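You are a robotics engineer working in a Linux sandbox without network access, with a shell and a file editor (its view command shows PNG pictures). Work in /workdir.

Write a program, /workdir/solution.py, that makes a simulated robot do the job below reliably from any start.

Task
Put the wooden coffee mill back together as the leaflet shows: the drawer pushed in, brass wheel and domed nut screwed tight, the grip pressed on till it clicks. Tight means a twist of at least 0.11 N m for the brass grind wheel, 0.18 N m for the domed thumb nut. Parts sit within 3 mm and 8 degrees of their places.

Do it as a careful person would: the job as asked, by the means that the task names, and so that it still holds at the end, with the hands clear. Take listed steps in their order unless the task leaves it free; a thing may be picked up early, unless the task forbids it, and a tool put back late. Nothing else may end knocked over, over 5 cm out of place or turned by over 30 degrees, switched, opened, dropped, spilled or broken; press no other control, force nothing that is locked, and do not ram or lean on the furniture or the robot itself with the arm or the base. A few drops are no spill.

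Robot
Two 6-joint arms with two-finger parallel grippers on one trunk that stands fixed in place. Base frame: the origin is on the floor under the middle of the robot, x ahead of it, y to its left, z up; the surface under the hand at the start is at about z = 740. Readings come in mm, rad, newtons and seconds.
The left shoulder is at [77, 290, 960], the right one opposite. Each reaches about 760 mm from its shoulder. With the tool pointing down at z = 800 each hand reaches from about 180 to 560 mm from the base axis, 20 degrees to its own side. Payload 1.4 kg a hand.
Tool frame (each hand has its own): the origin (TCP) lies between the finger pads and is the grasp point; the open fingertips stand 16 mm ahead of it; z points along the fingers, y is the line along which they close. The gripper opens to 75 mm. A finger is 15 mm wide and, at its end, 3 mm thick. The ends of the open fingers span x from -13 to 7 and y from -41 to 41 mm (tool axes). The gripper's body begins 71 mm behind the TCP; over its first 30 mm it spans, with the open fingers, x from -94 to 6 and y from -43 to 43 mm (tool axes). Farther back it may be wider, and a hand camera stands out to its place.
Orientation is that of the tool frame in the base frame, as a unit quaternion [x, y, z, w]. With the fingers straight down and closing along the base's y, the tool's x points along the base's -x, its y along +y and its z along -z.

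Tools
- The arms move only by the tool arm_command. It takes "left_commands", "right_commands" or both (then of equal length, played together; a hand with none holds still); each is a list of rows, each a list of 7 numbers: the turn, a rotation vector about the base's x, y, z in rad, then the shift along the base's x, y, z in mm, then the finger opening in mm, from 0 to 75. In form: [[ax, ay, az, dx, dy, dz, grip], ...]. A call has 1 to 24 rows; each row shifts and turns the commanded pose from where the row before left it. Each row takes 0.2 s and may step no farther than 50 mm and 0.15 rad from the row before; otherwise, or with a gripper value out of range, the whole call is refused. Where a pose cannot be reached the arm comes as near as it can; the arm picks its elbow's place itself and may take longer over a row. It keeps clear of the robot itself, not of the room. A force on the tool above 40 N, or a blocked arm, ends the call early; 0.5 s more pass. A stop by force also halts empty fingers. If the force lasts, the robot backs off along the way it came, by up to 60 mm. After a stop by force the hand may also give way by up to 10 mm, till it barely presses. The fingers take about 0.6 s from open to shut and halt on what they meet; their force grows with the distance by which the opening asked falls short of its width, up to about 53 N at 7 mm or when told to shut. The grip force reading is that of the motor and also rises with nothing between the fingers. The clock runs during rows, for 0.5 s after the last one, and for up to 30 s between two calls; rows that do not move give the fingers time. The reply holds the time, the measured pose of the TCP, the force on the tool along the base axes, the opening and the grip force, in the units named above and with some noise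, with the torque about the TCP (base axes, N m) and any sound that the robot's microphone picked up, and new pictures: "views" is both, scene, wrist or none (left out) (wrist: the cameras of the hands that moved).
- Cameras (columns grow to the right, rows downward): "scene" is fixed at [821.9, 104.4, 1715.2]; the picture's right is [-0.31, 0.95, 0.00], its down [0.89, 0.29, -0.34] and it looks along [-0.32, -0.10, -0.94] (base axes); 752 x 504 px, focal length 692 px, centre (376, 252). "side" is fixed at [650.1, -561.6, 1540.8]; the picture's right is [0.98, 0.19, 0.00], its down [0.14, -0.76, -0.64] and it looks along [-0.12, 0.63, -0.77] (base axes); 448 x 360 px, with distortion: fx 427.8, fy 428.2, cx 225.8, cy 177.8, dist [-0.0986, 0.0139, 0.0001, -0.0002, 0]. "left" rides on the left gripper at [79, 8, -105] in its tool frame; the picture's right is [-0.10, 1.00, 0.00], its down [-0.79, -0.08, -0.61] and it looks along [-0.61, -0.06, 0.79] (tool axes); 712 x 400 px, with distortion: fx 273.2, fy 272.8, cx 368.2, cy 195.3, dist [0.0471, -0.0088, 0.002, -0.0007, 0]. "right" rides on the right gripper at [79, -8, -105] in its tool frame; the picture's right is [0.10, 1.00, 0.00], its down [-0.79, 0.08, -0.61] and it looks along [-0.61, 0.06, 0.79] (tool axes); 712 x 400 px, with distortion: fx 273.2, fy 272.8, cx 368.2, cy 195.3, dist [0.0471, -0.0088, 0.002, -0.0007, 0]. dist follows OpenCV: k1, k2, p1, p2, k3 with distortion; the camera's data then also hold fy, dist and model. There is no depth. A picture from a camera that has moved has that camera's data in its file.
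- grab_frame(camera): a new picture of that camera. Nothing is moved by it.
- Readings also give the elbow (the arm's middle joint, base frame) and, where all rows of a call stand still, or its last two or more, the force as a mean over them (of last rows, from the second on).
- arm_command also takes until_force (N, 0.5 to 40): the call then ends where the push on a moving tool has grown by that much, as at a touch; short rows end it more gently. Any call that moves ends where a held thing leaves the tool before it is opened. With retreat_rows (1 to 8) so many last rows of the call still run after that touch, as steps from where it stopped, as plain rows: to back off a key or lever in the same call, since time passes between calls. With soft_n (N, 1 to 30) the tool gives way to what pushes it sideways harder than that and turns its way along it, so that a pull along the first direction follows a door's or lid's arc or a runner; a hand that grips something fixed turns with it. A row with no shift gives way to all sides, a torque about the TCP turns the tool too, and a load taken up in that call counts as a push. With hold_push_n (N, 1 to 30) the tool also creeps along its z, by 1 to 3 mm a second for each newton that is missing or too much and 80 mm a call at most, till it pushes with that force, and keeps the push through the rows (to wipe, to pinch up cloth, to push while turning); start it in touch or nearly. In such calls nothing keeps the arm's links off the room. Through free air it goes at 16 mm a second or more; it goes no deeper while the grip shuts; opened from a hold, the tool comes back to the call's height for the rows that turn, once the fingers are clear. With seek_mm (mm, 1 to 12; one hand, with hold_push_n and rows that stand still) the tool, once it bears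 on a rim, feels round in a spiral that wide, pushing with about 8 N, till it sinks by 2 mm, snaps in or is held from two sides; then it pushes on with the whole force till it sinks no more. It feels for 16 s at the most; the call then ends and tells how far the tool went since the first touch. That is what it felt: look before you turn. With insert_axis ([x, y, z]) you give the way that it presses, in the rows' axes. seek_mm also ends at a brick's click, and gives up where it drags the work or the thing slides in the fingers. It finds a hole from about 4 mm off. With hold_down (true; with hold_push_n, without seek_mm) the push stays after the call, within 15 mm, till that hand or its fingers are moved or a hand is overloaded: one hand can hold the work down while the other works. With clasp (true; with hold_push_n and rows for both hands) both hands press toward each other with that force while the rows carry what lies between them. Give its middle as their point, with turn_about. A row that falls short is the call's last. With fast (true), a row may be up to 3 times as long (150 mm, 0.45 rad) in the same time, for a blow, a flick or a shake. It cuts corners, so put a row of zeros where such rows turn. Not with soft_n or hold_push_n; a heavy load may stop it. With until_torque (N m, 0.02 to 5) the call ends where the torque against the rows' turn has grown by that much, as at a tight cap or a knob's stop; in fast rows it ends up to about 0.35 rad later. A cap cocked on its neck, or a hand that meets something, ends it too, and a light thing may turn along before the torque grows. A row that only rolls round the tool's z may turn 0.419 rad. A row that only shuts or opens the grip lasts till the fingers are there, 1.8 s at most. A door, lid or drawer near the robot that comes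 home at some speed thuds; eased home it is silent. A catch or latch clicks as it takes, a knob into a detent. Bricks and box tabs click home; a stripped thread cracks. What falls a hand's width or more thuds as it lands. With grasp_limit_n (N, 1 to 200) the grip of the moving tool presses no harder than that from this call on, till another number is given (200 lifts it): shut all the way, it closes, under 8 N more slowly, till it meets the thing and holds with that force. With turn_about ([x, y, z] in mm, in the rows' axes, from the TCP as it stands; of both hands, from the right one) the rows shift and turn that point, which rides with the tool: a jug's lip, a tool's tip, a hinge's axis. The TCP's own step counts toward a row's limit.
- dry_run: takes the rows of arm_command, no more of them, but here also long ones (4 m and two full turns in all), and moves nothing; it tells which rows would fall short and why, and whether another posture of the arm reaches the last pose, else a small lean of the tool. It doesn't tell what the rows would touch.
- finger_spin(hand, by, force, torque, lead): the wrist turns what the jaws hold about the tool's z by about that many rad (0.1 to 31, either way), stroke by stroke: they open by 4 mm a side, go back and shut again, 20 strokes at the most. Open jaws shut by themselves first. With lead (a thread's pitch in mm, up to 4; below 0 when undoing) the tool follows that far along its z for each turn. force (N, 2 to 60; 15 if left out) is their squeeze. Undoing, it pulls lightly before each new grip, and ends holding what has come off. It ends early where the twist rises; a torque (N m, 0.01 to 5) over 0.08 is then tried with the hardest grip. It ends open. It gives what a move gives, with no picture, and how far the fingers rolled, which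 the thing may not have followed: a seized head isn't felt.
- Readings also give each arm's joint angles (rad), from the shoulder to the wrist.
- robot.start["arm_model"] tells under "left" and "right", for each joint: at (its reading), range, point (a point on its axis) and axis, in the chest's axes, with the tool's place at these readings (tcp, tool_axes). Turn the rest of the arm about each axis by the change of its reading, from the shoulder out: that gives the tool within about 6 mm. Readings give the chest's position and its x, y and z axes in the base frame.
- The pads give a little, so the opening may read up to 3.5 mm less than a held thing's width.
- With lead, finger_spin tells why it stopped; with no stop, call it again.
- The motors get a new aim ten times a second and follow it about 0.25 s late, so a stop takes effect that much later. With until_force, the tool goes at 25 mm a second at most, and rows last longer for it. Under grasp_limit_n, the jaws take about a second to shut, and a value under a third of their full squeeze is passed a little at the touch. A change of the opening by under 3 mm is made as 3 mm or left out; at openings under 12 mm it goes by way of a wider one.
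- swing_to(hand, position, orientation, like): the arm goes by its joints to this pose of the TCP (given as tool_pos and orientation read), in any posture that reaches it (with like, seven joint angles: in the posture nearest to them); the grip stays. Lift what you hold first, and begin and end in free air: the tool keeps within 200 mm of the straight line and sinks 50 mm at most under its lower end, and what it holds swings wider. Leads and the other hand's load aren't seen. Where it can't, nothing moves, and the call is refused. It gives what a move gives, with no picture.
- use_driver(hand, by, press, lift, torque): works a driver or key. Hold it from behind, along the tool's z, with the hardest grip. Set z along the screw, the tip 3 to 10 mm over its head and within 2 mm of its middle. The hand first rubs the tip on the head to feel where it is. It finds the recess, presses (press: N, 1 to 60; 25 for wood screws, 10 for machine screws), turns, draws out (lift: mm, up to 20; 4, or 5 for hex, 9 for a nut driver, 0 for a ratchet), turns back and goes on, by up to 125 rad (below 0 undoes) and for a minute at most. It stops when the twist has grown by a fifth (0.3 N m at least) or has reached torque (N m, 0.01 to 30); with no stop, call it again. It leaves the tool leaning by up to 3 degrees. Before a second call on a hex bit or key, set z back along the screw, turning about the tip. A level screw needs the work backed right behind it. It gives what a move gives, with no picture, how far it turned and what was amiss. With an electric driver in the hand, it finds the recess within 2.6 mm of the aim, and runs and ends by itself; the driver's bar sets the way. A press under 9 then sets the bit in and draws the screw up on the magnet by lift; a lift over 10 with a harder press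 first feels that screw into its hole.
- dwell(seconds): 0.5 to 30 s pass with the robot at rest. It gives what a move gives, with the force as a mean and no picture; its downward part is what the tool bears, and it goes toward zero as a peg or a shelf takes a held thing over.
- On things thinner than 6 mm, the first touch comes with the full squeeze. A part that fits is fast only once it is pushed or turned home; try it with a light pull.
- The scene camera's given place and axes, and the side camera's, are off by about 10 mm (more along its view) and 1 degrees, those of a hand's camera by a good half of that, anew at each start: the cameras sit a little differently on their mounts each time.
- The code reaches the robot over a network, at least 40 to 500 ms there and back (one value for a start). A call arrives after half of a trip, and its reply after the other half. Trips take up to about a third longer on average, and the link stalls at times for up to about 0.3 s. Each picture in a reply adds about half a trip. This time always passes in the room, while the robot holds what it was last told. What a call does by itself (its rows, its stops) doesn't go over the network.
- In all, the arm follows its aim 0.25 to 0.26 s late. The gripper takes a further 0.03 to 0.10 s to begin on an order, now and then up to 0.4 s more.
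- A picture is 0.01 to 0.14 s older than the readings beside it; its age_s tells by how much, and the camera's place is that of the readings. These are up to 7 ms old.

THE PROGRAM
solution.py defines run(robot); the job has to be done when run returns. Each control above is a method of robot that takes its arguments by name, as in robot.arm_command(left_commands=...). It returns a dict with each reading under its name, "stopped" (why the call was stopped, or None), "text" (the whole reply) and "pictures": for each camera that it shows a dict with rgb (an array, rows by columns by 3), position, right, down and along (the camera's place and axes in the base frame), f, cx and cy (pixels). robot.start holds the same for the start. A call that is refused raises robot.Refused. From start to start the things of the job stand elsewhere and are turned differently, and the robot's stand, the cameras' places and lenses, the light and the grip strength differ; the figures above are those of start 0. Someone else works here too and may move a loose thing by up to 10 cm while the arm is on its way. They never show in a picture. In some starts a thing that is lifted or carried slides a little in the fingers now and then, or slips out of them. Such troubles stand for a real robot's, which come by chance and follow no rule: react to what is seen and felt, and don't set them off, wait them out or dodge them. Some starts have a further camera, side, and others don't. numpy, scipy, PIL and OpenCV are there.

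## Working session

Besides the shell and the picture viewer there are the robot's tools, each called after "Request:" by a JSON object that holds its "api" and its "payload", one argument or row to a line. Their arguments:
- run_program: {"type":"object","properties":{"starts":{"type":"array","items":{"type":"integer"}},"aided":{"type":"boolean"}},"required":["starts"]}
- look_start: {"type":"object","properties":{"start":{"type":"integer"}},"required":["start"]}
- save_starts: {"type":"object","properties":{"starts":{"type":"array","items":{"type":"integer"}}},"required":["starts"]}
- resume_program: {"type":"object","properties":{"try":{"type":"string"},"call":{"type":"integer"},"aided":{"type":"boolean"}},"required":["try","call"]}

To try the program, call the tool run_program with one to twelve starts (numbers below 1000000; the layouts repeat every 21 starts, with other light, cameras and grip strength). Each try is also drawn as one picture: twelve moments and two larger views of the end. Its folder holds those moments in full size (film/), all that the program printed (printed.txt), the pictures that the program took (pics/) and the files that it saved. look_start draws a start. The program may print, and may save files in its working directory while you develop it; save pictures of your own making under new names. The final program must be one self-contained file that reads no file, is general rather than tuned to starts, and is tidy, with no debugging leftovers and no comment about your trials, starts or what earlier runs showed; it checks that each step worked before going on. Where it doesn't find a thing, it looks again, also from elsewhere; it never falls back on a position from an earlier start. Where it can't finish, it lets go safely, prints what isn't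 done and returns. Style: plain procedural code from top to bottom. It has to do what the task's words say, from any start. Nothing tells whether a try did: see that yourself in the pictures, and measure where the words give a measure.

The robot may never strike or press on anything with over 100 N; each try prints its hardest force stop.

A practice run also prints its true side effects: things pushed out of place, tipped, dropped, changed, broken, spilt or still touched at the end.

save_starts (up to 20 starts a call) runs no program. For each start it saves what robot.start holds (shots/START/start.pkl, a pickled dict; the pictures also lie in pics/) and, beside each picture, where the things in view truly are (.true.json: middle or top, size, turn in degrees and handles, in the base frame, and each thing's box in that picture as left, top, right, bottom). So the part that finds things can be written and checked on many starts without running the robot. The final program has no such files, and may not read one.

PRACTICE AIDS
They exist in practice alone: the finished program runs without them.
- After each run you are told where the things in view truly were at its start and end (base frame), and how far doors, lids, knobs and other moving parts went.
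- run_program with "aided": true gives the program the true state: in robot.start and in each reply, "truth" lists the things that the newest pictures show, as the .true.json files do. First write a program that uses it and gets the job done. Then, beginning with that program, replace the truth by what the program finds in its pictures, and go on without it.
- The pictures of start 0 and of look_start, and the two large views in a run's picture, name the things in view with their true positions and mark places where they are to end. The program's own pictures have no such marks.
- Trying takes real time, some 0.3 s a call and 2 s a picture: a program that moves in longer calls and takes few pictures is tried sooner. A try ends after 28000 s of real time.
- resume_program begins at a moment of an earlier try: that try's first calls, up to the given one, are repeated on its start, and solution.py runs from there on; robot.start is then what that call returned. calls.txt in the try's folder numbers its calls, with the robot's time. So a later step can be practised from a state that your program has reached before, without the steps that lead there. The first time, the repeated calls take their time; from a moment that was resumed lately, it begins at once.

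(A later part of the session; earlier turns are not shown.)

```bash
cd /workdir/dev; ls; wc -l p/*.py; cat mk.sh; cat h.py
```

```text
cal4.pkl
core.py
crop.py
e1.py
e10.py
e11.py
e12.py
e13.py
e14.py
e15.py
e16.py
e17.py
e18.py
e19.py
e20.py
e21.py
e22.py
e23.py
e24.py
e5.py
e6.py
e7.py
e8.py
e9.py
ed.py
fake.py
geo5.py
h.py
kin0.py
lay.py
lay2.py
lay3.py
lay4.py
lg.py
maps.py
mk.sh
o0.txt
o1.txt
o2.txt
old
p
p_bak47
p_bak50
p_bak53
plot.py
seed.py
t10.py
t11.py
t12.py
t13.py
t14.py
t15.py
t16.py
t17.py
t18.py
t19.py
t2.py
t20.py
t21.py
t22.py
t23.py
t24.py
t25.py
t26.py
t27.py
t28.py
t29.py
t30.py
t31.py
t32.py
t33.py
t34.py
t35.py
t36.py
t37.py
t4.py
t5.py
t50.py
t51.py
t52.py
t53.py
t54.py
t55.py
t56.py
t57.py
t58.py
t59.py
t6.py
t60.py
t61.py
t62.py
t63.py
t64.py
t65.py
t66.py
t67.py
t68.py
t69.py
t7.py
t70.py
t71.py
t72.py
t73.py
t74.py
t75.py
t76.py
t8.py
t9.py
tile.py
tmp_watch.py
unused.py
x.py
    45 p/0_head.py
   156 p/1_kin.py
   168 p/2_mesh.py
   239 p/3_vision.py
   126 p/4_calib.py
   257 p/5_motion.py
   380 p/6_handle.py
   147 p/7_find.py
   124 p/8_survey.py
   479 p/9_act.py
    99 p/A_job.py
  2220 total
#!/bin/bash
cd /workdir/dev; cat "$@" > ../solution.py; python3 -m py_compile ../solution.py && echo built
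# ================= DEV HARNESS
import pickle,glob,os,time,sys,traceback
np.set_printoptions(precision=1,suppress=True,linewidth=190)
NAMES={'table mill box':MILL,'grounds tray':DRAWER,'cone burr':CONE,'ring burr':BURR,'white sleeve':SLEEVE,'green hopper':HOPPER,'brass grind wheel':WHEEL,'red lock ring':LOCK,'black crank':CRANK,'domed thumb nut':NUT,'wooden crank grip':GRIP,'leaflet':LEAFLET}
ORIGIN={CRANK:[-38,0,0],DRAWER:[0,-23.6,0]}
DEV={'truth':{},'calls':0,'verbose':False,'n':0}
def force_on(hand):
    reading = LINK["reading"]
    return np.array(reading.get(hand + "_mean force", reading[hand + "_force"]), float)


def note_truth(r):
    t=r.get('truth')
    if t:
        for x in (t['things'] if isinstance(t,dict) else t):
            if x['name'] in NAMES and not (x['name']=='leaflet' and x['centre'][1]<-400): DEV['truth'][NAMES[x['name']]]=x
def true_world():
    return {n:upright([*t['centre'][:2],t['foot_top_z'][0]],np.radians(t['yaw']))@upright(ORIGIN.get(n,[0,0,0])) for n,t in DEV['truth'].items()}
class Proxy:
    def __init__(s,r): s.r=r; s.start=r.start; s.Refused=r.Refused; note_truth(r.start)
    def __getattr__(s,k):
        def f(**kw):
            DEV['calls']+=1; r=getattr(s.r,k)(**kw); note_truth(r)
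            if r.get('stopped') and 'torque grew' not in r['stopped']: print('   [%d] STOP'%DEV['calls'],str(r['stopped'])[:140]); log('STOP',r['stopped'])
            ex={k:v for k,v in r.items() if k not in('pictures','text','truth','stopped','time_s','taken','stops so far','chest position','chest axes') and not k.startswith(('left_','right_')) and 'joints allow' not in k and 'stopped in' not in k and 'hardest press' not in k}
            if k=='arm_command':
                h='left' if 'left_commands' in kw else 'right'; old=LINK['reading']; LINK['reading']=r; T=tool_now(h); d=step_between(ARM[h]['aim'],read_pose(h)); LINK['reading']=old
                print(DEV['calls'],sys._getframe(2).f_code.co_name,sys._getframe(3).f_code.co_name,h[0],len(kw[h+'_commands']),'t',r['time_s'],T[:3,3],tdesc(T),'lag',d[:3],'%.1f'%np.degrees(np.linalg.norm(d[3:])),'F',np.array(r[h+'_force']),'gap',r[h+'_finger_gap'],r[h+'_grasp_force'],file=TRACE)
            if ex: log('EXTRA',str(ex)[:400])
            return r
        return f
def slim(v): return {k:x for k,x in v.items() if k not in('image','slope')}
def fat(v): v['image']=cv2.GaussianBlur(v['rgb'],(0,0),0.6); return v
def checkpoint(name,**more):
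    LINK['reading']=r=LINK['robot'].dwell(seconds=0.5)
    pickle.dump(dict(ARM=ARM,WORLD=WORLD,MOUNTED=MOUNTED,LINK={k:v for k,v in LINK.items() if k not in('robot','reading')},reading={k:v for k,v in r.items() if k!='pictures'},DEV=DEV,name=name,more=more),open(f'ck_{name}.pkl','wb'))
    log('CK',name,'call',DEV['calls'],'t',r['time_s'],'cpu %.0f'%time.process_time())
def restore(robot):
    if robot.start['time_s']==0: return None
    best=None
    for f in glob.glob('/workdir/runs/*/ck_*.pkl'):
        c=pickle.load(open(f,'rb')); r=c['reading']
        d=abs(r['time_s']-robot.start['time_s'])+sum(abs(np.subtract(r[h+'_tool_pos'],robot.start[h+'_tool_pos'])).sum() for h in SIDE)
        if best is None or d<best[0]: best=d,c,f
    d,c,f=best; log('restored',f,'diff %.2f'%d); LINK['heard']=''; ARM.update(c['ARM']); WORLD.update(c['WORLD']); LINK.update(c['LINK']); DEV.update(c['DEV']); LINK.update(robot=robot,reading=robot.start); WORLD.setdefault(SPINDLE,WORLD[MILL]); MOUNTED[:]=c.get('MOUNTED',[SPINDLE]); [ARM[h].setdefault('held',0) for h in SIDE]; return c['name']
def overlay(v,poses=None,g=0.7):
    poses=poses or WORLD; im=(255*(v['rgb'][...,::-1]/255.)**g).astype(np.uint8); im=cv2.resize(im,None,fx=2,fy=2,interpolation=cv2.INTER_CUBIC); inv=np.linalg.inv(v['pose'])
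    for n,P in poses.items():
        i=seen_edges(v,n,P,{**WORLD,**poses})
        for p in to_pixels(v,apply(inv@P,SHAPES[n]['points'][i]))*2+.5: cv2.circle(im,(int(p[0]*8),int(p[1]*8)),7,(255,0,255),-1,cv2.LINE_AA,3)
    return im
def shot(tag,*views):
    for v in views: DEV['n']+=1; cv2.imwrite(f"ov_{DEV['n']:03d}_{tag}_{v['camera']}.jpg",overlay(v))
def rep(hand,tag=''):
    T=tool_now(hand); r=LINK['reading']; d=step_between(ARM[hand]['aim'],read_pose(hand))
    print(' ',tag,hand[0],'p',T[:3,3],'lag',d[:3],np.degrees(d[3:]),'F',force_on(hand),'T',np.round(np.array(r[hand+'_torque'])*100),'gap',r[hand+'_finger_gap'],r[hand+'_grasp_force'])
def compare(names=None):
    T=true_world(); G=WORLD[MILL]@np.linalg.inv(T[MILL])
    for n in names or WORLD:
        if n in T and n in WORLD: print('   %-12s'%n,WORLD[n][:3,3],'err',WORLD[n][:3,3]-T[n][:3,3],'yaw %.1f/%.0f'%(np.degrees(yaw_of(WORLD[n])),DEV['truth'][n]['yaw']),'lean %.1f/%s'%(np.degrees(lean_of(WORLD[n])),DEV['truth'][n]['tilt']))
def jrep(h,tag=''):
    j,l=posture(h); r=LINK['reading']
    print(tag,'p',tool_now(h)[:3,3],'jlag',np.degrees(l),'F',force_on(h),'T',np.round(np.array(r[h+'_torque'])*100),'gap',r[h+'_finger_gap'],r[h+'_grasp_force'])
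def tr(name,tag=''):
    r=LINK['robot'].grab_frame(camera='scene'); T=true_world(); t=DEV['truth'][name]
    print('   TRUE',tag,name.split()[-1],apply(np.linalg.inv(T[MILL]),T[name][:3,3]),t['yaw'],t['tilt'],'| mill',T[MILL][:2,3],DEV['truth'][MILL]['yaw'],DEV['truth'][MILL]['tilt'],'| est',apply(np.linalg.inv(WORLD[MILL]),WORLD[name][:3,3]))
def wrench(hand):
    j,l=posture(hand); J=jacobian(hand,j); w=np.linalg.solve(J,l*STIFFNESS)
    return 'lag %s T %s F %s'%(np.round(np.degrees(l)*10),np.round(np.array(LINK['reading'][hand+'_torque'])*100),force_on(hand))
LOG=open('log.txt','a',buffering=1); TRACE=open('trace.txt','a',buffering=1)
_print=print
def log(*a): _print('[%d]'%DEV['calls'],*a,file=LOG)
def print(*a,**k):
    _print(*a,**k)
    if 'file' not in k: log('PRINT',*a)
def wrap(fname,after=None,before=None):
    f=globals()[fname]
    def g(*a,**k):
        if before: before(*a,**k)
        r=f(*a,**k)
        if after: after(r,*a,**k)
        return r
    globals()[fname]=g
def tstr(name):
    if not DEV.get('aided'): return ''
    LINK['robot'].grab_frame(camera='scene'); T=true_world()
    if name not in T: return ''
    t=DEV['truth'][name]; m=DEV['truth'][MILL]
    return 'TRUE %s %s yaw %s tilt %s | mill %s %s %s'%(name,apply(np.linalg.inv(T[MILL]),T[name][:3,3]),t['yaw']-m['yaw'],t['tilt'],T[MILL][:2,3],m['yaw'],m['tilt'])
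def tabs(name):
    if not DEV.get('aided'): return ''
    LINK['robot'].grab_frame(camera='scene'); t=DEV['truth'][name]; return 'TRUE %s tilt %s yaw %s'%(t['centre'],t['tilt'],t['yaw'])
def rel(name): return '%s yaw %.1f lean %.1f'%(apply(np.linalg.inv(WORLD[MILL]),WORLD[name][:3,3]),np.degrees(wrapped(yaw_of(WORLD[name])-yaw_of(WORLD[MILL]))),np.degrees(lean_of(WORLD[name])))
def tdesc(tool): return 'hd %.0f p %.0f'%(np.degrees(heading_of(tool)),np.degrees(np.arctan2(-tool[2,0],-tool[2,2])))+(' jaw %.0f'%np.degrees(np.arcsin(tool[2,1])) if abs(tool[2,1])>.1 else '')
def _fit(r,views,poses,*a,**k):
    out=''
    for n in poses:
        d=step_between(poses[n],r[0][n]); out+=' %s %.2f/%d d%s %.1f'%(n,*r[1][n],d[:3],np.degrees(np.linalg.norm(d[3:])))
    log('   fit',len(views),out)
    if len(views)<4 and sys._getframe(2).f_code.co_name!='review':
        pickle.dump(dict(views=[slim(v) for v in views],WORLD=WORLD,poses=poses,result=r,by=sys._getframe(3).f_code.co_name,ARM=ARM,MOUNTED=MOUNTED),open('fit_%03d_%s.pkl'%(DEV['calls'],list(poses)[0].split()[-1]),'wb'))
        for v,c in zip(views,r[2]):
            DEV['n']+=1; cv2.imwrite('ov_%03d_c%d_%s_%s.jpg'%(DEV['n'],DEV['calls'],list(poses)[0].split()[-1],v['camera']),overlay({**v,'pose':c},r[0]),[1,70])
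def instrument():
    wrap('fit',_fit)
    wrap('take',lambda r,h,n,t,*a:log('took',n,'gap',gap_of(h)),lambda h,n,t,*a:log('take',n,h,tdesc(t),WORLD[n][:3,3],'lean %.0f'%np.degrees(lean_of(WORLD[n])),'cpu %.0f'%time.process_time()))
    wrap('shut_on',None,lambda h,n,w:log('  shut at',(np.linalg.inv(tool_now(h))@WORLD[n])[:3,3]) if n not in TWIST or height_of(n)<50 else 0)
    wrap('settle',lambda r,h,t,*a:r or log('  unsettled',step_between(t,tool_now(h))[:3]))
    wrap('shift_mill',lambda r,g:log('shifted',step_between(g,WORLD[MILL])[:2],'%.1f'%np.degrees(step_between(g,WORLD[MILL])[5]),tstr(MILL)),lambda g:log('shift',step_between(WORLD[MILL],g)[:2],'%.0f'%np.degrees(step_between(WORLD[MILL],g)[5])))
    wrap('put_down',lambda r,h,p:log('put down',p[:3,3]))
    wrap('inspect_drawer',lambda r:log('  drawer',rel(DRAWER),tstr(DRAWER)))
    wrap('push_drawer_home',lambda r:log('home',rel(DRAWER),tstr(DRAWER)))
    wrap('inspect_hold',lambda r,h:log('  hold',rel(ARM[h]['load'][0]),'tip',(WORLD[SPINDLE]-WORLD[MILL])[:2,3]))
    wrap('lower',lambda r,h,n,t:log('  lower',r,rel(n),tstr(n)))
    wrap('measure_drawer',lambda r,v,f:log('drawer out %.1f'%drawn_out(),v['camera'],tstr(DRAWER)))
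    wrap('find_seated',lambda r,v,n,*a:log('seated',n,'%.1f'%(height_of(n)-HOME[n]),rel(n),tstr(n)))
    wrap('feel_in',lambda r,h,n,t,rad:log('  feel',rad,rel(n)))
    wrap('widest_stroke',lambda r,n:log('  strokes',r[0],np.degrees(r[1:])))
    wrap('twist',lambda r,h,n:log('  twist',r,tstr(n) if r else '',tstr(CRANK) if r and n==NUT else ''))
    wrap('press_grip',lambda r:log('pressed',tstr(GRIP),tstr(CRANK)))
    wrap('grasp_for_seat',lambda r,n:DEV.__setitem__('ease',r[0]))
    wrap('withdraw',None,lambda:log('withdraw',repr(sys.exc_info()[1])))
    wrap('overlook',None,lambda h:log('overlook'))
    wrap('candidates',lambda r,n,o,*a,**k:log('cands',n,len(o),*['| %.2f %.2f %s %.0f'%(m,s,apply(P,middle_of(n))[:2].round(),np.degrees(lean_of(P))) for m,s,P in r[:4]]))
    wrap('examine',lambda r,n,P:log('examined',n,r,'%s %.0f'%(apply(WORLD[n],middle_of(n)),np.degrees(lean_of(WORLD[n]))) if r else '',tabs(n)))
    wrap('plan_regrasp',lambda r,n:log('no regrasp',n) if not r else log('regrasp',n,r[0],tdesc(r[1]),'w',r[2],'to',apply(r[3],middle_of(n)),'lean %.0f'%np.degrees(lean_of(r[3])),tdesc(r[3]@np.linalg.inv(WORLD[n])@r[1]),'cpu %.0f'%time.process_time()))
    wrap('plan_fetch',lambda r,n:log('no fetch',n) if not r else log('fetch',n,r[0],tdesc(r[1]),'to',r[3][:3,3],'cpu %.0f'%time.process_time()))
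    wrap('set_on',None,lambda h,n,t:log('  ease %.0f'%DEV['ease']))
```

```bash
cd /workdir/dev; cat p/0_head.py p/1_kin.py p/2_mesh.py
```

```text
"""Puts the wooden coffee mill together with two arms."""
import cv2
import numpy as np
from scipy import linalg, sparse
from scipy.sparse.csgraph import connected_components
from scipy.spatial.distance import cdist
from scipy.spatial.transform import Rotation

# Lengths are in mm, angles in rad, forces in N.
UP = np.array([0.0, 0.0, 1.0])
DEGREE = np.pi / 180
TABLE = 740.0
SIDE = {"left": 1.0, "right": -1.0}
OTHER = {"left": "right", "right": "left"}

ARM_ROOT = np.array([60.0, 300.0, 960.0])
UPPER_ARM, FOREARM, TOOL_AHEAD, TOOL_ASIDE = 264.0, np.hypot(245, 60), 166.3, 44.0
JOINT_LOW = np.array([-1.2, -1.5, 0.48, -1.45, -1.45, -1.98])
JOINT_HIGH = np.array([1.2, 2.0, 3.0, 1.45, 1.45, 1.98])
STIFFNESS = np.array([80.0, 80.0, 80.0, 10.0, 10.0, 10.0])  # N m per rad
ROW_GRAIN = np.repeat([10.0, 1e4], 3)
FRICTION = np.array([0.15, 0.25, 0.3, 0.22, 0.25, 0.22]) * DEGREE

# What an arm's readings leave out: where each kind of error lies in the vector, its usual value and its spread.
OFFSET, SAG, PLAY, MOUNT, BASE = (slice(k, k + 6) for k in range(0, 30, 6))
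USUAL_ERRORS = np.r_[np.zeros(6), np.array([0, 0.045, 0.035, 0.32, 0.37, 0]) * DEGREE,
                     -0.37, -0.04, -0.04, -0.03, -0.12, -0.14, np.zeros(6), 0, 0, 0, 0, -0.9 * DEGREE, 0]
ERROR_SPREAD = np.r_[np.array([1, 1, 1, 4, 2.5, 3]) * DEGREE, np.array([1e-3, 0.012, 0.02, 0.06, 0.1, 1e-3]) * DEGREE,
                     0.1, 0.03, 0.03, 0.03, 0.03, 0.05, 7, 4, 7, np.full(3, 0.4 * DEGREE),
                     12, 4, 6, np.array([0.2, 0.2, 0.01]) * DEGREE]
EDGE_NOISE = 0.7
POSE_SLACK = np.r_[0.35, 0.6, 0.35, np.full(3, 0.07 * DEGREE)]
SCENE_SLACK = np.r_[15, 15, 25, np.full(3, 1.2 * DEGREE)]

ARM = {}       # per hand: calibration, last command and what it holds
WORLD = {}     # per thing: its pose in the room
MOUNTED = []   # the things that ride on the mill
LINK = {}      # the robot and its newest readings
RANDOM = np.random.default_rng(0)


class Trouble(Exception):
    """A step of the job that could not be done."""


# ---------------------------------------------------------------- poses

def pose_of(turn=np.eye(3), shift=(0, 0, 0)):
    """A 4 x 4 pose, or a stack of them."""
    turn, shift = np.asarray(turn, float), np.asarray(shift, float)
    pose = np.zeros(np.broadcast_shapes(turn.shape[:-2], shift.shape[:-1]) + (4, 4))
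    pose[..., :3, :3], pose[..., :3, 3], pose[..., 3, 3] = turn, shift, 1
    return pose


def spin(vector):
    return Rotation.from_rotvec(np.reshape(vector, (-1, 3))).as_matrix().reshape(np.shape(vector) + (3,))


def upright(point, yaw=0.0):
    return pose_of(spin(np.multiply.outer(yaw, UP)), point)


def apply(pose, points):
    return np.asarray(points, float) @ pose[:3, :3].T + pose[:3, 3]


def shifted(pose, shift):
    return pose_of(pose[..., :3, :3], pose[..., :3, 3] + shift)


def nudged(pose, step):
    """The pose shifted by step[:3] and turned about its own origin by step[3:], both in room axes."""
    return pose_of(spin(step[..., 3:]) @ pose[..., :3, :3], pose[..., :3, 3] + step[..., :3])


def step_between(start, end):
    turn = Rotation.from_matrix(end[..., :3, :3] @ np.swapaxes(start[..., :3, :3], -1, -2))
    return np.concatenate([end[..., :3, 3] - start[..., :3, 3], turn.as_rotvec()], -1)


def swung(pose, point, angle):
    """The pose turned about the vertical through a point."""
    return upright(point, angle) @ shifted(pose, -np.asarray(point, float))


def yaw_of(pose):
    return np.arctan2(pose[..., 1, 0] - pose[..., 0, 1], pose[..., 0, 0] + pose[..., 1, 1])


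def lean_of(pose):
    return np.arccos(np.clip(pose[..., 2, 2], -1, 1))


def wrapped(angle, period=2 * np.pi):
    return (angle + period / 2) % period - period / 2


def level(angle):
    """The horizontal unit vector of a heading."""
    return np.stack([np.cos(angle), np.sin(angle), np.zeros_like(angle)], -1)


def tool_pose(point, heading, pitch):
    """Jaws level, fingers leaning from straight down by the pitch toward the heading."""
    heading, pitch = np.broadcast_arrays(np.asarray(heading, float), np.asarray(pitch, float))
    sine, cosine = np.sin(pitch)[..., None], np.cos(pitch)[..., None]
    ahead = level(heading)
    return pose_of(np.stack([-cosine * ahead - sine * UP, level(heading + np.pi / 2), sine * ahead - cosine * UP], -1), point)


# ---------------------------------------------------------------- the arms

def chain(hand, joints):
    """Tool pose and link points for joints (azimuth, shoulder, elbow, wrist pitch, wrist swing, roll)."""
    azimuth, shoulder, elbow, wrist, swing, roll = np.moveaxis(np.asarray(joints, float)[..., None], -2, 0)
    out, across = level(azimuth[..., 0]), level(azimuth[..., 0] + np.pi / 2)

    def way(angle):
        return np.sin(angle) * out + np.cos(angle) * UP

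    root = ARM_ROOT * [1, SIDE[hand], 1] + 20 * out
    knee = root + UPPER_ARM * way(shoulder)
    bend = knee + 60 * way(shoulder + elbow - np.pi / 2)
    cuff = bend + 245 * way(shoulder + elbow)
    palm = cuff + 74 * way(shoulder + elbow + wrist)
    under = way(shoulder + elbow + wrist + np.pi / 2)
    z = np.cos(swing) * way(shoulder + elbow + wrist) + np.sin(swing) * across
    x = np.cos(roll) * under + np.sin(roll) * np.cross(z, under)
    tool = pose_of(np.stack([x, np.cross(z, x), z], -1), palm + TOOL_AHEAD * z + TOOL_ASIDE * x)
    return tool, (root, knee, bend, cuff, palm, under)


def unchain(hand, tool):
    """The joints that give a tool pose; out of reach, the elbow comes out straight."""
    x, z = tool[..., :3, 0], tool[..., :3, 2]
    palm = tool[..., :3, 3] - TOOL_AHEAD * z - TOOL_ASIDE * x - ARM_ROOT * [1, SIDE[hand], 1]
    azimuth = np.arctan2(palm[..., 1], palm[..., 0])
    out = level(azimuth)
    swing = np.arcsin(np.clip((z * level(azimuth + np.pi / 2)).sum(-1), -1, 1))
    pitch = np.arctan2((z * out).sum(-1), -z[..., 2])
    reach, rise = (palm * out).sum(-1) - 20 - 74 * np.sin(pitch), palm[..., 2] + 74 * np.cos(pitch)
    fold = np.arccos(np.clip((reach ** 2 + rise ** 2 - UPPER_ARM ** 2 - FOREARM ** 2) / (2 * UPPER_ARM * FOREARM), -1, 1))
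    shoulder = np.arctan2(reach, rise) - np.arctan2(FOREARM * np.sin(fold), UPPER_ARM + FOREARM * np.cos(fold))
    elbow = fold + np.arctan2(60, 245)
    under = -np.cos(pitch)[..., None] * out - np.sin(pitch)[..., None] * UP
    roll = np.arctan2((x * np.cross(z, under)).sum(-1), (x * under).sum(-1))
    return np.stack([azimuth, shoulder, elbow, np.pi - pitch - shoulder - elbow, swing, roll], -1)


def gravity_load(hand, joints):
    """The torque of the arm's own weight on each joint, in N m."""
    tool, (root, knee, bend, cuff, palm, _) = chain(hand, joints[..., None, :] + 1e-4 * np.eye(7, 6))
    energy = 9.81e-3 * (0.735 * (root + knee) + 0.49 * (bend + cuff) + 0.235 * (cuff + palm)
                        + 1.1 * palm + 73.5 * tool[..., :3, 2])[..., 2]
    return (energy[..., 6:] - energy[..., :6]) / 1e-4


def joint_error(errors, load, lag):
    """How far the links stand from the motors' readings: offset, sag under their weight, and play."""
    return errors[..., OFFSET] + errors[..., SAG] * load + errors[..., PLAY] * np.clip(lag, -0.008, 0.008)


def base_of(hand, errors):
    root = ARM_ROOT * [1, SIDE[hand], 1]
    return nudged(upright(root), errors[..., BASE]) @ upright(-root)


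def mount_of(hand, errors):
    return nudged(ARM[hand]["mount"], errors[..., MOUNT])


def true_tool(hand, joints, lag):
    """Where the fingers truly are when the motors read these joints and trail their aim by lag."""
    arm = ARM[hand]
    return arm["base"] @ chain(hand, joints + joint_error(arm["errors"], gravity_load(hand, joints), lag))[0] @ arm["fingers"]


def link_joints(hand, tool):
    """The angles of the links that put the fingers at a true pose."""
    return unchain(hand, np.linalg.inv(ARM[hand]["base"]) @ tool @ np.linalg.inv(ARM[hand]["fingers"]))


def motor_joints(hand, links):
    return links - joint_error(ARM[hand]["errors"], gravity_load(hand, links), 0.0)


def range_left(hand, links):
    """How far the joints are from the ends of their range; a stretched arm is unsteady and bends its wrist less far."""
    motors = motor_joints(hand, links)
    return np.min([(motors - JOINT_LOW).min(-1), (JOINT_HIGH - motors).min(-1), 0.4 * (motors[..., 2] - 0.6),
                   1.05 + 0.42 * motors[..., 2] - motors[..., 3]], axis=0)


def jacobian(hand, joints):
    """For each joint, the tool's shift (m) and turn per rad."""
    tools = chain(hand, joints[..., None, :] + 1e-5 * np.eye(7, 6))[0]
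    return step_between(tools[..., 6:, :, :].repeat(6, -3).reshape(-1, 4, 4), tools[..., :6, :, :].reshape(-1, 4, 4)).reshape(
        joints.shape + (6,)) * np.repeat([1e2, 1e5], 3)


# ---------------------------------------------------------------- shapes

def tube(rings):
    """Corners and quadrilateral faces of a solid given as a row of closed rings."""
    count, sides = rings.shape[:2]
    faces = [[i * sides + k, i * sides + (k + 1) % sides, (i + 1) * sides + (k + 1) % sides, (i + 1) * sides + k]
             for i in range(count - 1) for k in range(sides)]
    return rings.reshape(-1, 3), np.array(faces)


def lathe(profile, pose=np.eye(4), sides=32):
    """A turned solid from (radius, height) pairs, running from the foot outward and up."""
    circle = level(np.arange(sides) * 2 * np.pi / sides)
    return tube(np.array([apply(pose, radius * circle + height * UP) for radius, height in profile]))


def loft(levels):
    """A solid from rectangles (x from, x to, y from, y to, height), running as for lathe."""
    return tube(np.array([[[x1, y1, z], [x0, y1, z], [x0, y0, z], [x1, y0, z]] for x0, x1, y0, y1, z in levels], float))


def slab(profile, x=0.0, y=0.0):
    """A closed solid from (half width, half depth, height) triples around (x, y)."""
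    profile = [(0, 0, profile[0][2]), *profile, (0, 0, profile[-1][2])]
    return loft([(x - a, x + a, y - b, y + b, z) for a, b, z in profile])


def model(*solids, spacing=1.5):
    """Triangles of some solids, and points along their edges with the normals of the two faces there."""
    triangles, edges = [], []
    for corners, faces in solids:
        quad = corners[faces]
        normal = np.cross(quad[:, 2] - quad[:, 0], quad[:, 3] - quad[:, 1])
        normal /= np.linalg.norm(normal, axis=1, keepdims=True) + 1e-12
        triangles += [quad[:, [0, 1, 2]], quad[:, [0, 2, 3]]]
        owner = {(face[k], face[(k + 1) % 4]): i for i, face in enumerate(faces.tolist()) for k in range(4)}
        edges += [[corners[a], corners[b], normal[i], normal[owner[b, a]]]
                  for (a, b), i in owner.items() if a < b and (b, a) in owner]
    edges, triangles = np.array(edges), np.concatenate(triangles)
    bend, length = (edges[:, 2] * edges[:, 3]).sum(1), np.linalg.norm(edges[:, 1] - edges[:, 0], axis=1)
    counts = np.where((bend < 0.9999) & (length > 0.2), np.ceil(length / spacing), 0).astype(int)
    share = np.concatenate([(np.arange(count) + 0.5) / max(count, 1) for count in counts])[:, None]
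    edges, bend, length = (np.repeat(values, counts, axis=0) for values in (edges, bend, length))
    area = np.linalg.norm(np.cross(triangles[:, 1] - triangles[:, 0], triangles[:, 2] - triangles[:, 0]), axis=1)
    return {"points": edges[:, 0] + share * (edges[:, 1] - edges[:, 0]), "along": (edges[:, 1] - edges[:, 0]) / length[:, None],
            "normals": edges[:, 2:], "sharp": bend < 0.75, "triangles": triangles[area > 1e-6]}


def ring(bore, radius, low, high):
    return lathe([(bore, low), (radius, low), (radius, high), (bore, high), (bore, low)])


def finger(side):
    """A finger in the tool's axes, with its pad on the middle plane."""
    levels = [(0, 0, 0, -66), (-60, 7.4, 23, -66), (-60, 7.4, 23, -54), (-44, 6.7, 17.3, -38), (-33.7, 6.1, 11.4, -23),
              (-26, 5.7, 6.4, -8), (-9.6, 5.8, 2.7, 14.6), (-8, 4.4, 1, 15.5), (0, 0, 0.5, 15.5)]
    return loft([(back, front, *sorted((0.5 * side, thick * side)), z) for back, front, thick, z in levels])


def box(x, y, low, high, at=(0, 0), rounding=0.0):
    """A solid to keep clear of: its pose, its half sizes and the radius of its upright edges."""
    return upright([*at, (low + high) / 2]), np.array([x, y, (high - low) / 2]), rounding


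def post(radius, low, high, at=(0, 0)):
    return box(radius, radius, low, high, at, radius)


MILL, DRAWER, CONE, BURR, SLEEVE, HOPPER = "mill box", "drawer", "cone burr", "ring burr", "sleeve", "hopper"
WHEEL, LOCK, CRANK, NUT, GRIP, LEAFLET = "brass wheel", "lock ring", "crank", "domed nut", "grip", "leaflet"
SPINDLE, PIN, SPOKES = "spindle", "crank pin", "hopper spokes"
PARTS = [DRAWER, CONE, BURR, SLEEVE, HOPPER, WHEEL, LOCK, CRANK, NUT, GRIP]  # in the leaflet's order
ROUND = [CONE, BURR, SLEEVE, WHEEL, LOCK, NUT, GRIP, SPINDLE, PIN]
THROW = np.array([77.5, 0.0, 0.0])
PIN_PROFILE = [(0, 0), (9.1, 0), (9.1, 7.4), (2.8, 7.4), (2.8, 20.5), (1.8, 22), (0, 22)]
SPOKE_SOLIDS = [slab([(15, 3.8, 44), (15, 3.8, 48.8)], x) for x in (-24, 24)]

# Each thing's origin is at the middle of its foot; the crank's is under its hub, the drawer's behind its front.
SHAPES = {
    MILL: model(slab([(62.3, 62.3, 2.5), (64, 64, 4.2), (64, 64, 12.6), (62, 62, 14.6)]), slab([(52, 52, 14.6), (52, 52, 79)]),
                slab([(56.6, 56.6, 79), (57.6, 57.6, 80), (57.6, 57.6, 84), (56.6, 56.6, 85)]), ring(26.6, 28.5, 85, 90),
                lathe([(0, 85), (4.7, 85), (4.7, 152.6), (3.7, 153.6), (0, 153.6)], sides=24),
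                slab([(29, 0.05, 14.6), (29, 0.05, 53.2)], y=-52.05), slab([(25.5, 0.05, 57.7), (25.5, 0.05, 74.3)], y=-52.3)),
    SPINDLE: model(lathe([(0, 153.6), (2.6, 153.6), (2.6, 189), (1.6, 190), (0, 190)], sides=24), spacing=1),
    DRAWER: model(loft([(0, 0, 0, 0, 0), (-26, 26, 0, 76.5, 0), (-26, 26, 0, 76.5, 32.6), (-22.3, 22.3, 0, 72.8, 32.6),
                        (-22.3, 22.3, 0, 72.8, 3), (0, 0, 0, 0, 3)]), slab([(27.5, 3.65, 0), (27.5, 3.65, 37.9)], y=-3.65),
                  lathe([(0, 0), (4.5, 0), (4.5, 11), (9.8, 11), (9.8, 22), (0, 22)],
                        pose_of(spin([np.pi / 2, 0, 0]), [0, -7.3, 20.5]))),
    CONE: model(lathe([(5.1, 0), (15.1, 0), (15.1, 3.8), (10.9, 14.4), (8.9, 14.4), (8.9, 26), (5.1, 26), (5.1, 0)])),
    BURR: model(lathe([(16.4, 0), (22, 0), (22, 18.5), (20.7, 19.8), (16.4, 19.8), (16.4, 0)])),
    SLEEVE: model(ring(5.15, 8, 0, 22)),
    HOPPER: model(lathe([(23, 0), (26, 0), (26, 17), (42, 33), (42, 48.8), (39, 48.8), (39, 34), (23, 18), (23, 0)], sides=48),
                  ring(5.4, 10, 41, 48.8), *SPOKE_SOLIDS),
    SPOKES: model(*SPOKE_SOLIDS),
    WHEEL: model(ring(5, 15.5, 0, 12.4)),
    LOCK: model(ring(3.2, 11.9, 0, 8.2)),
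    CRANK: model(ring(3, 11, 0, 16), slab([(30, 6.6, 0), (30, 6.6, 7.5)], 39), lathe(PIN_PROFILE, upright(THROW))),
    PIN: model(lathe(PIN_PROFILE), spacing=1),
    NUT: model(lathe([(0, 0), (12.8, 0), (12.8, 13.5), (12, 13.5), (9.3, 18.7), (6.2, 20.8), (0, 21.5)])),
    GRIP: model(lathe([(0, 0), (11, 0), (11, 20.6), (14.4, 22.3), (14.6, 28.3), (13.9, 31.5), (7.1, 37), (0, 37.2)])),
    LEAFLET: model(loft([(0, 0, -93, -93, 2), (-210, 210, -96, -90, 2), (-210, 210, 55, 61, 264), (0, 0, 58, 58, 264)]), spacing=4),
}
FINGERS = {side: model(finger(side)) for side in (1, -1)}

SOLIDS = {
    MILL: [box(64, 64, 0, 15), box(52, 52, 15, 79), box(58, 58, 79, 85), post(28.5, 85, 90), post(4.8, 85, 154)],
    SPINDLE: [post(2.8, 154, 190)], PIN: [],
    DRAWER: [box(28, 3.7, 0, 38, (0, -3.7)), box(10, 11, 10, 31, (0, -18)), box(26, 38, 0, 3, (0, 38)), box(26, 2, 0, 33, (0, 74.5)),
             box(2, 38, 0, 33, (-24, 38)), box(2, 38, 0, 33, (24, 38))],
    CONE: [post(15, 0, 8), post(13, 8, 15), post(9, 15, 26)], BURR: [post(22, 0, 20)], SLEEVE: [post(8, 0, 22)],
    HOPPER: [post(26, 0, 20), post(42, 25, 49)], WHEEL: [post(16, 0, 12)], LOCK: [post(12, 0, 8)],
    CRANK: [post(11, 0, 16), box(39, 7, 0, 8, (39, 0)), post(9.5, 0, 8, THROW[:2]), post(3, 8, 22, THROW[:2])],
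    NUT: [post(13, 0, 21.5)], GRIP: [post(11, 0, 21), post(14.5, 21, 37)],
    LEAFLET: [(pose_of(spin([-30 * DEGREE, 0, 0]), [0, -17.5, 133]), np.array([210, 3, 152]), 0.0),
              box(210, 96, 0, 6), box(30, 50, 0, 170, (0, 48))],
}
# Places that are not this job's: the robot's own trunk and the neighbouring work places with their leaflets.
KEEP_OUT = [box(150, 230, 0, 900), box(190, 300, TABLE, TABLE + 22, (570, -625)), box(190, 200, TABLE, TABLE + 45, (570, -715)),
            box(400, 200, TABLE, TABLE + 270, (500, 830)),
            *((upright([261, -620, TABLE], np.pi / 2) @ pose, half + 4, 0.0) for pose, half, _ in SOLIDS[LEAFLET])]
WEIGHT = {DRAWER: 0.9, CONE: 0.5, BURR: 0.9, HOPPER: 1.3, WHEEL: 0.6, CRANK: 0.5, NUT: 0.5}
EXTENT = {name: np.linalg.norm(shape["points"], axis=1).max() for name, shape in SHAPES.items()}
# Per part: the directions, in its own axes, that may point down once it has fallen over. Plain rings are alike either way up.
FALLEN = {DRAWER: [(1, 0, 0), (-1, 0, 0), (0, 1, 0), (0, 0.07, 1)], CRANK: [(0.025, 1, 0), (0.025, -1, 0), (-0.07, 0, 1)],
          CONE: [(1, 0, 0.28), UP], HOPPER: [(1, 0, -0.48), UP], NUT: [(1, 0, 0), UP], GRIP: [(1, 0, -0.15), UP],
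          **dict.fromkeys((BURR, SLEEVE, WHEEL, LOCK), [(1, 0, 0)])}


def surface_of(name, count=40):
    """Points spread evenly over a thing's faces."""
    triangles, random = SHAPES[name]["triangles"], np.random.default_rng(0)
    area = np.linalg.norm(np.cross(triangles[:, 1] - triangles[:, 0], triangles[:, 2] - triangles[:, 0]), axis=1)
    shares = random.dirichlet(np.ones(3), count)
    return np.einsum("nk,nkj->nj", shares, triangles[random.choice(len(area), count, p=area / area.sum())])


def middle_of(name):
    points = SHAPES[name]["points"]
    return (points.min(0) + points.max(0)) / 2


def downs_of(name, sides=1):
    """The directions in a thing's own axes that may point down, its foot's first; a turned part is tried on so many sides."""
    downs = [-UP]
    for down in FALLEN.get(name, ()):
        count = sides if name not in (DRAWER, CRANK) and down[0] else 1
        downs += list(spin(np.outer(np.arange(count) * 2 * np.pi / count, UP)) @ down / np.linalg.norm(down))
    return np.array(downs)


def touching(name, pose):
    """A thing's pose when it is lowered or raised till it just touches the table."""
    return shifted(pose, (TABLE - pose[2, 3] - min((SHAPES[name]["points"] @ pose[2, :3]).min(), 0)) * UP)


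def resting(name, pose, down=None):
    """A thing's pose when it is tipped about its middle to rest on the table: on a given side, or on the nearest."""
    downs = downs_of(name, 360)
    now = pose[:3, :3] @ (downs[(downs @ pose[2, :3]).argmin()] if down is None else down)
    tip = spin(level(np.arctan2(now[0], -now[1])) * np.arccos(np.clip(-now[2], -1, 1)))
    return touching(name, pose_of(tip @ pose[:3, :3], apply(pose, middle_of(name))) @ upright(-middle_of(name)))


def spins_freely(name, pose):
    """Whether a thing looks the same however it is turned about the vertical."""
    return name in ROUND and abs(pose[2, 2]) > 0.8
```

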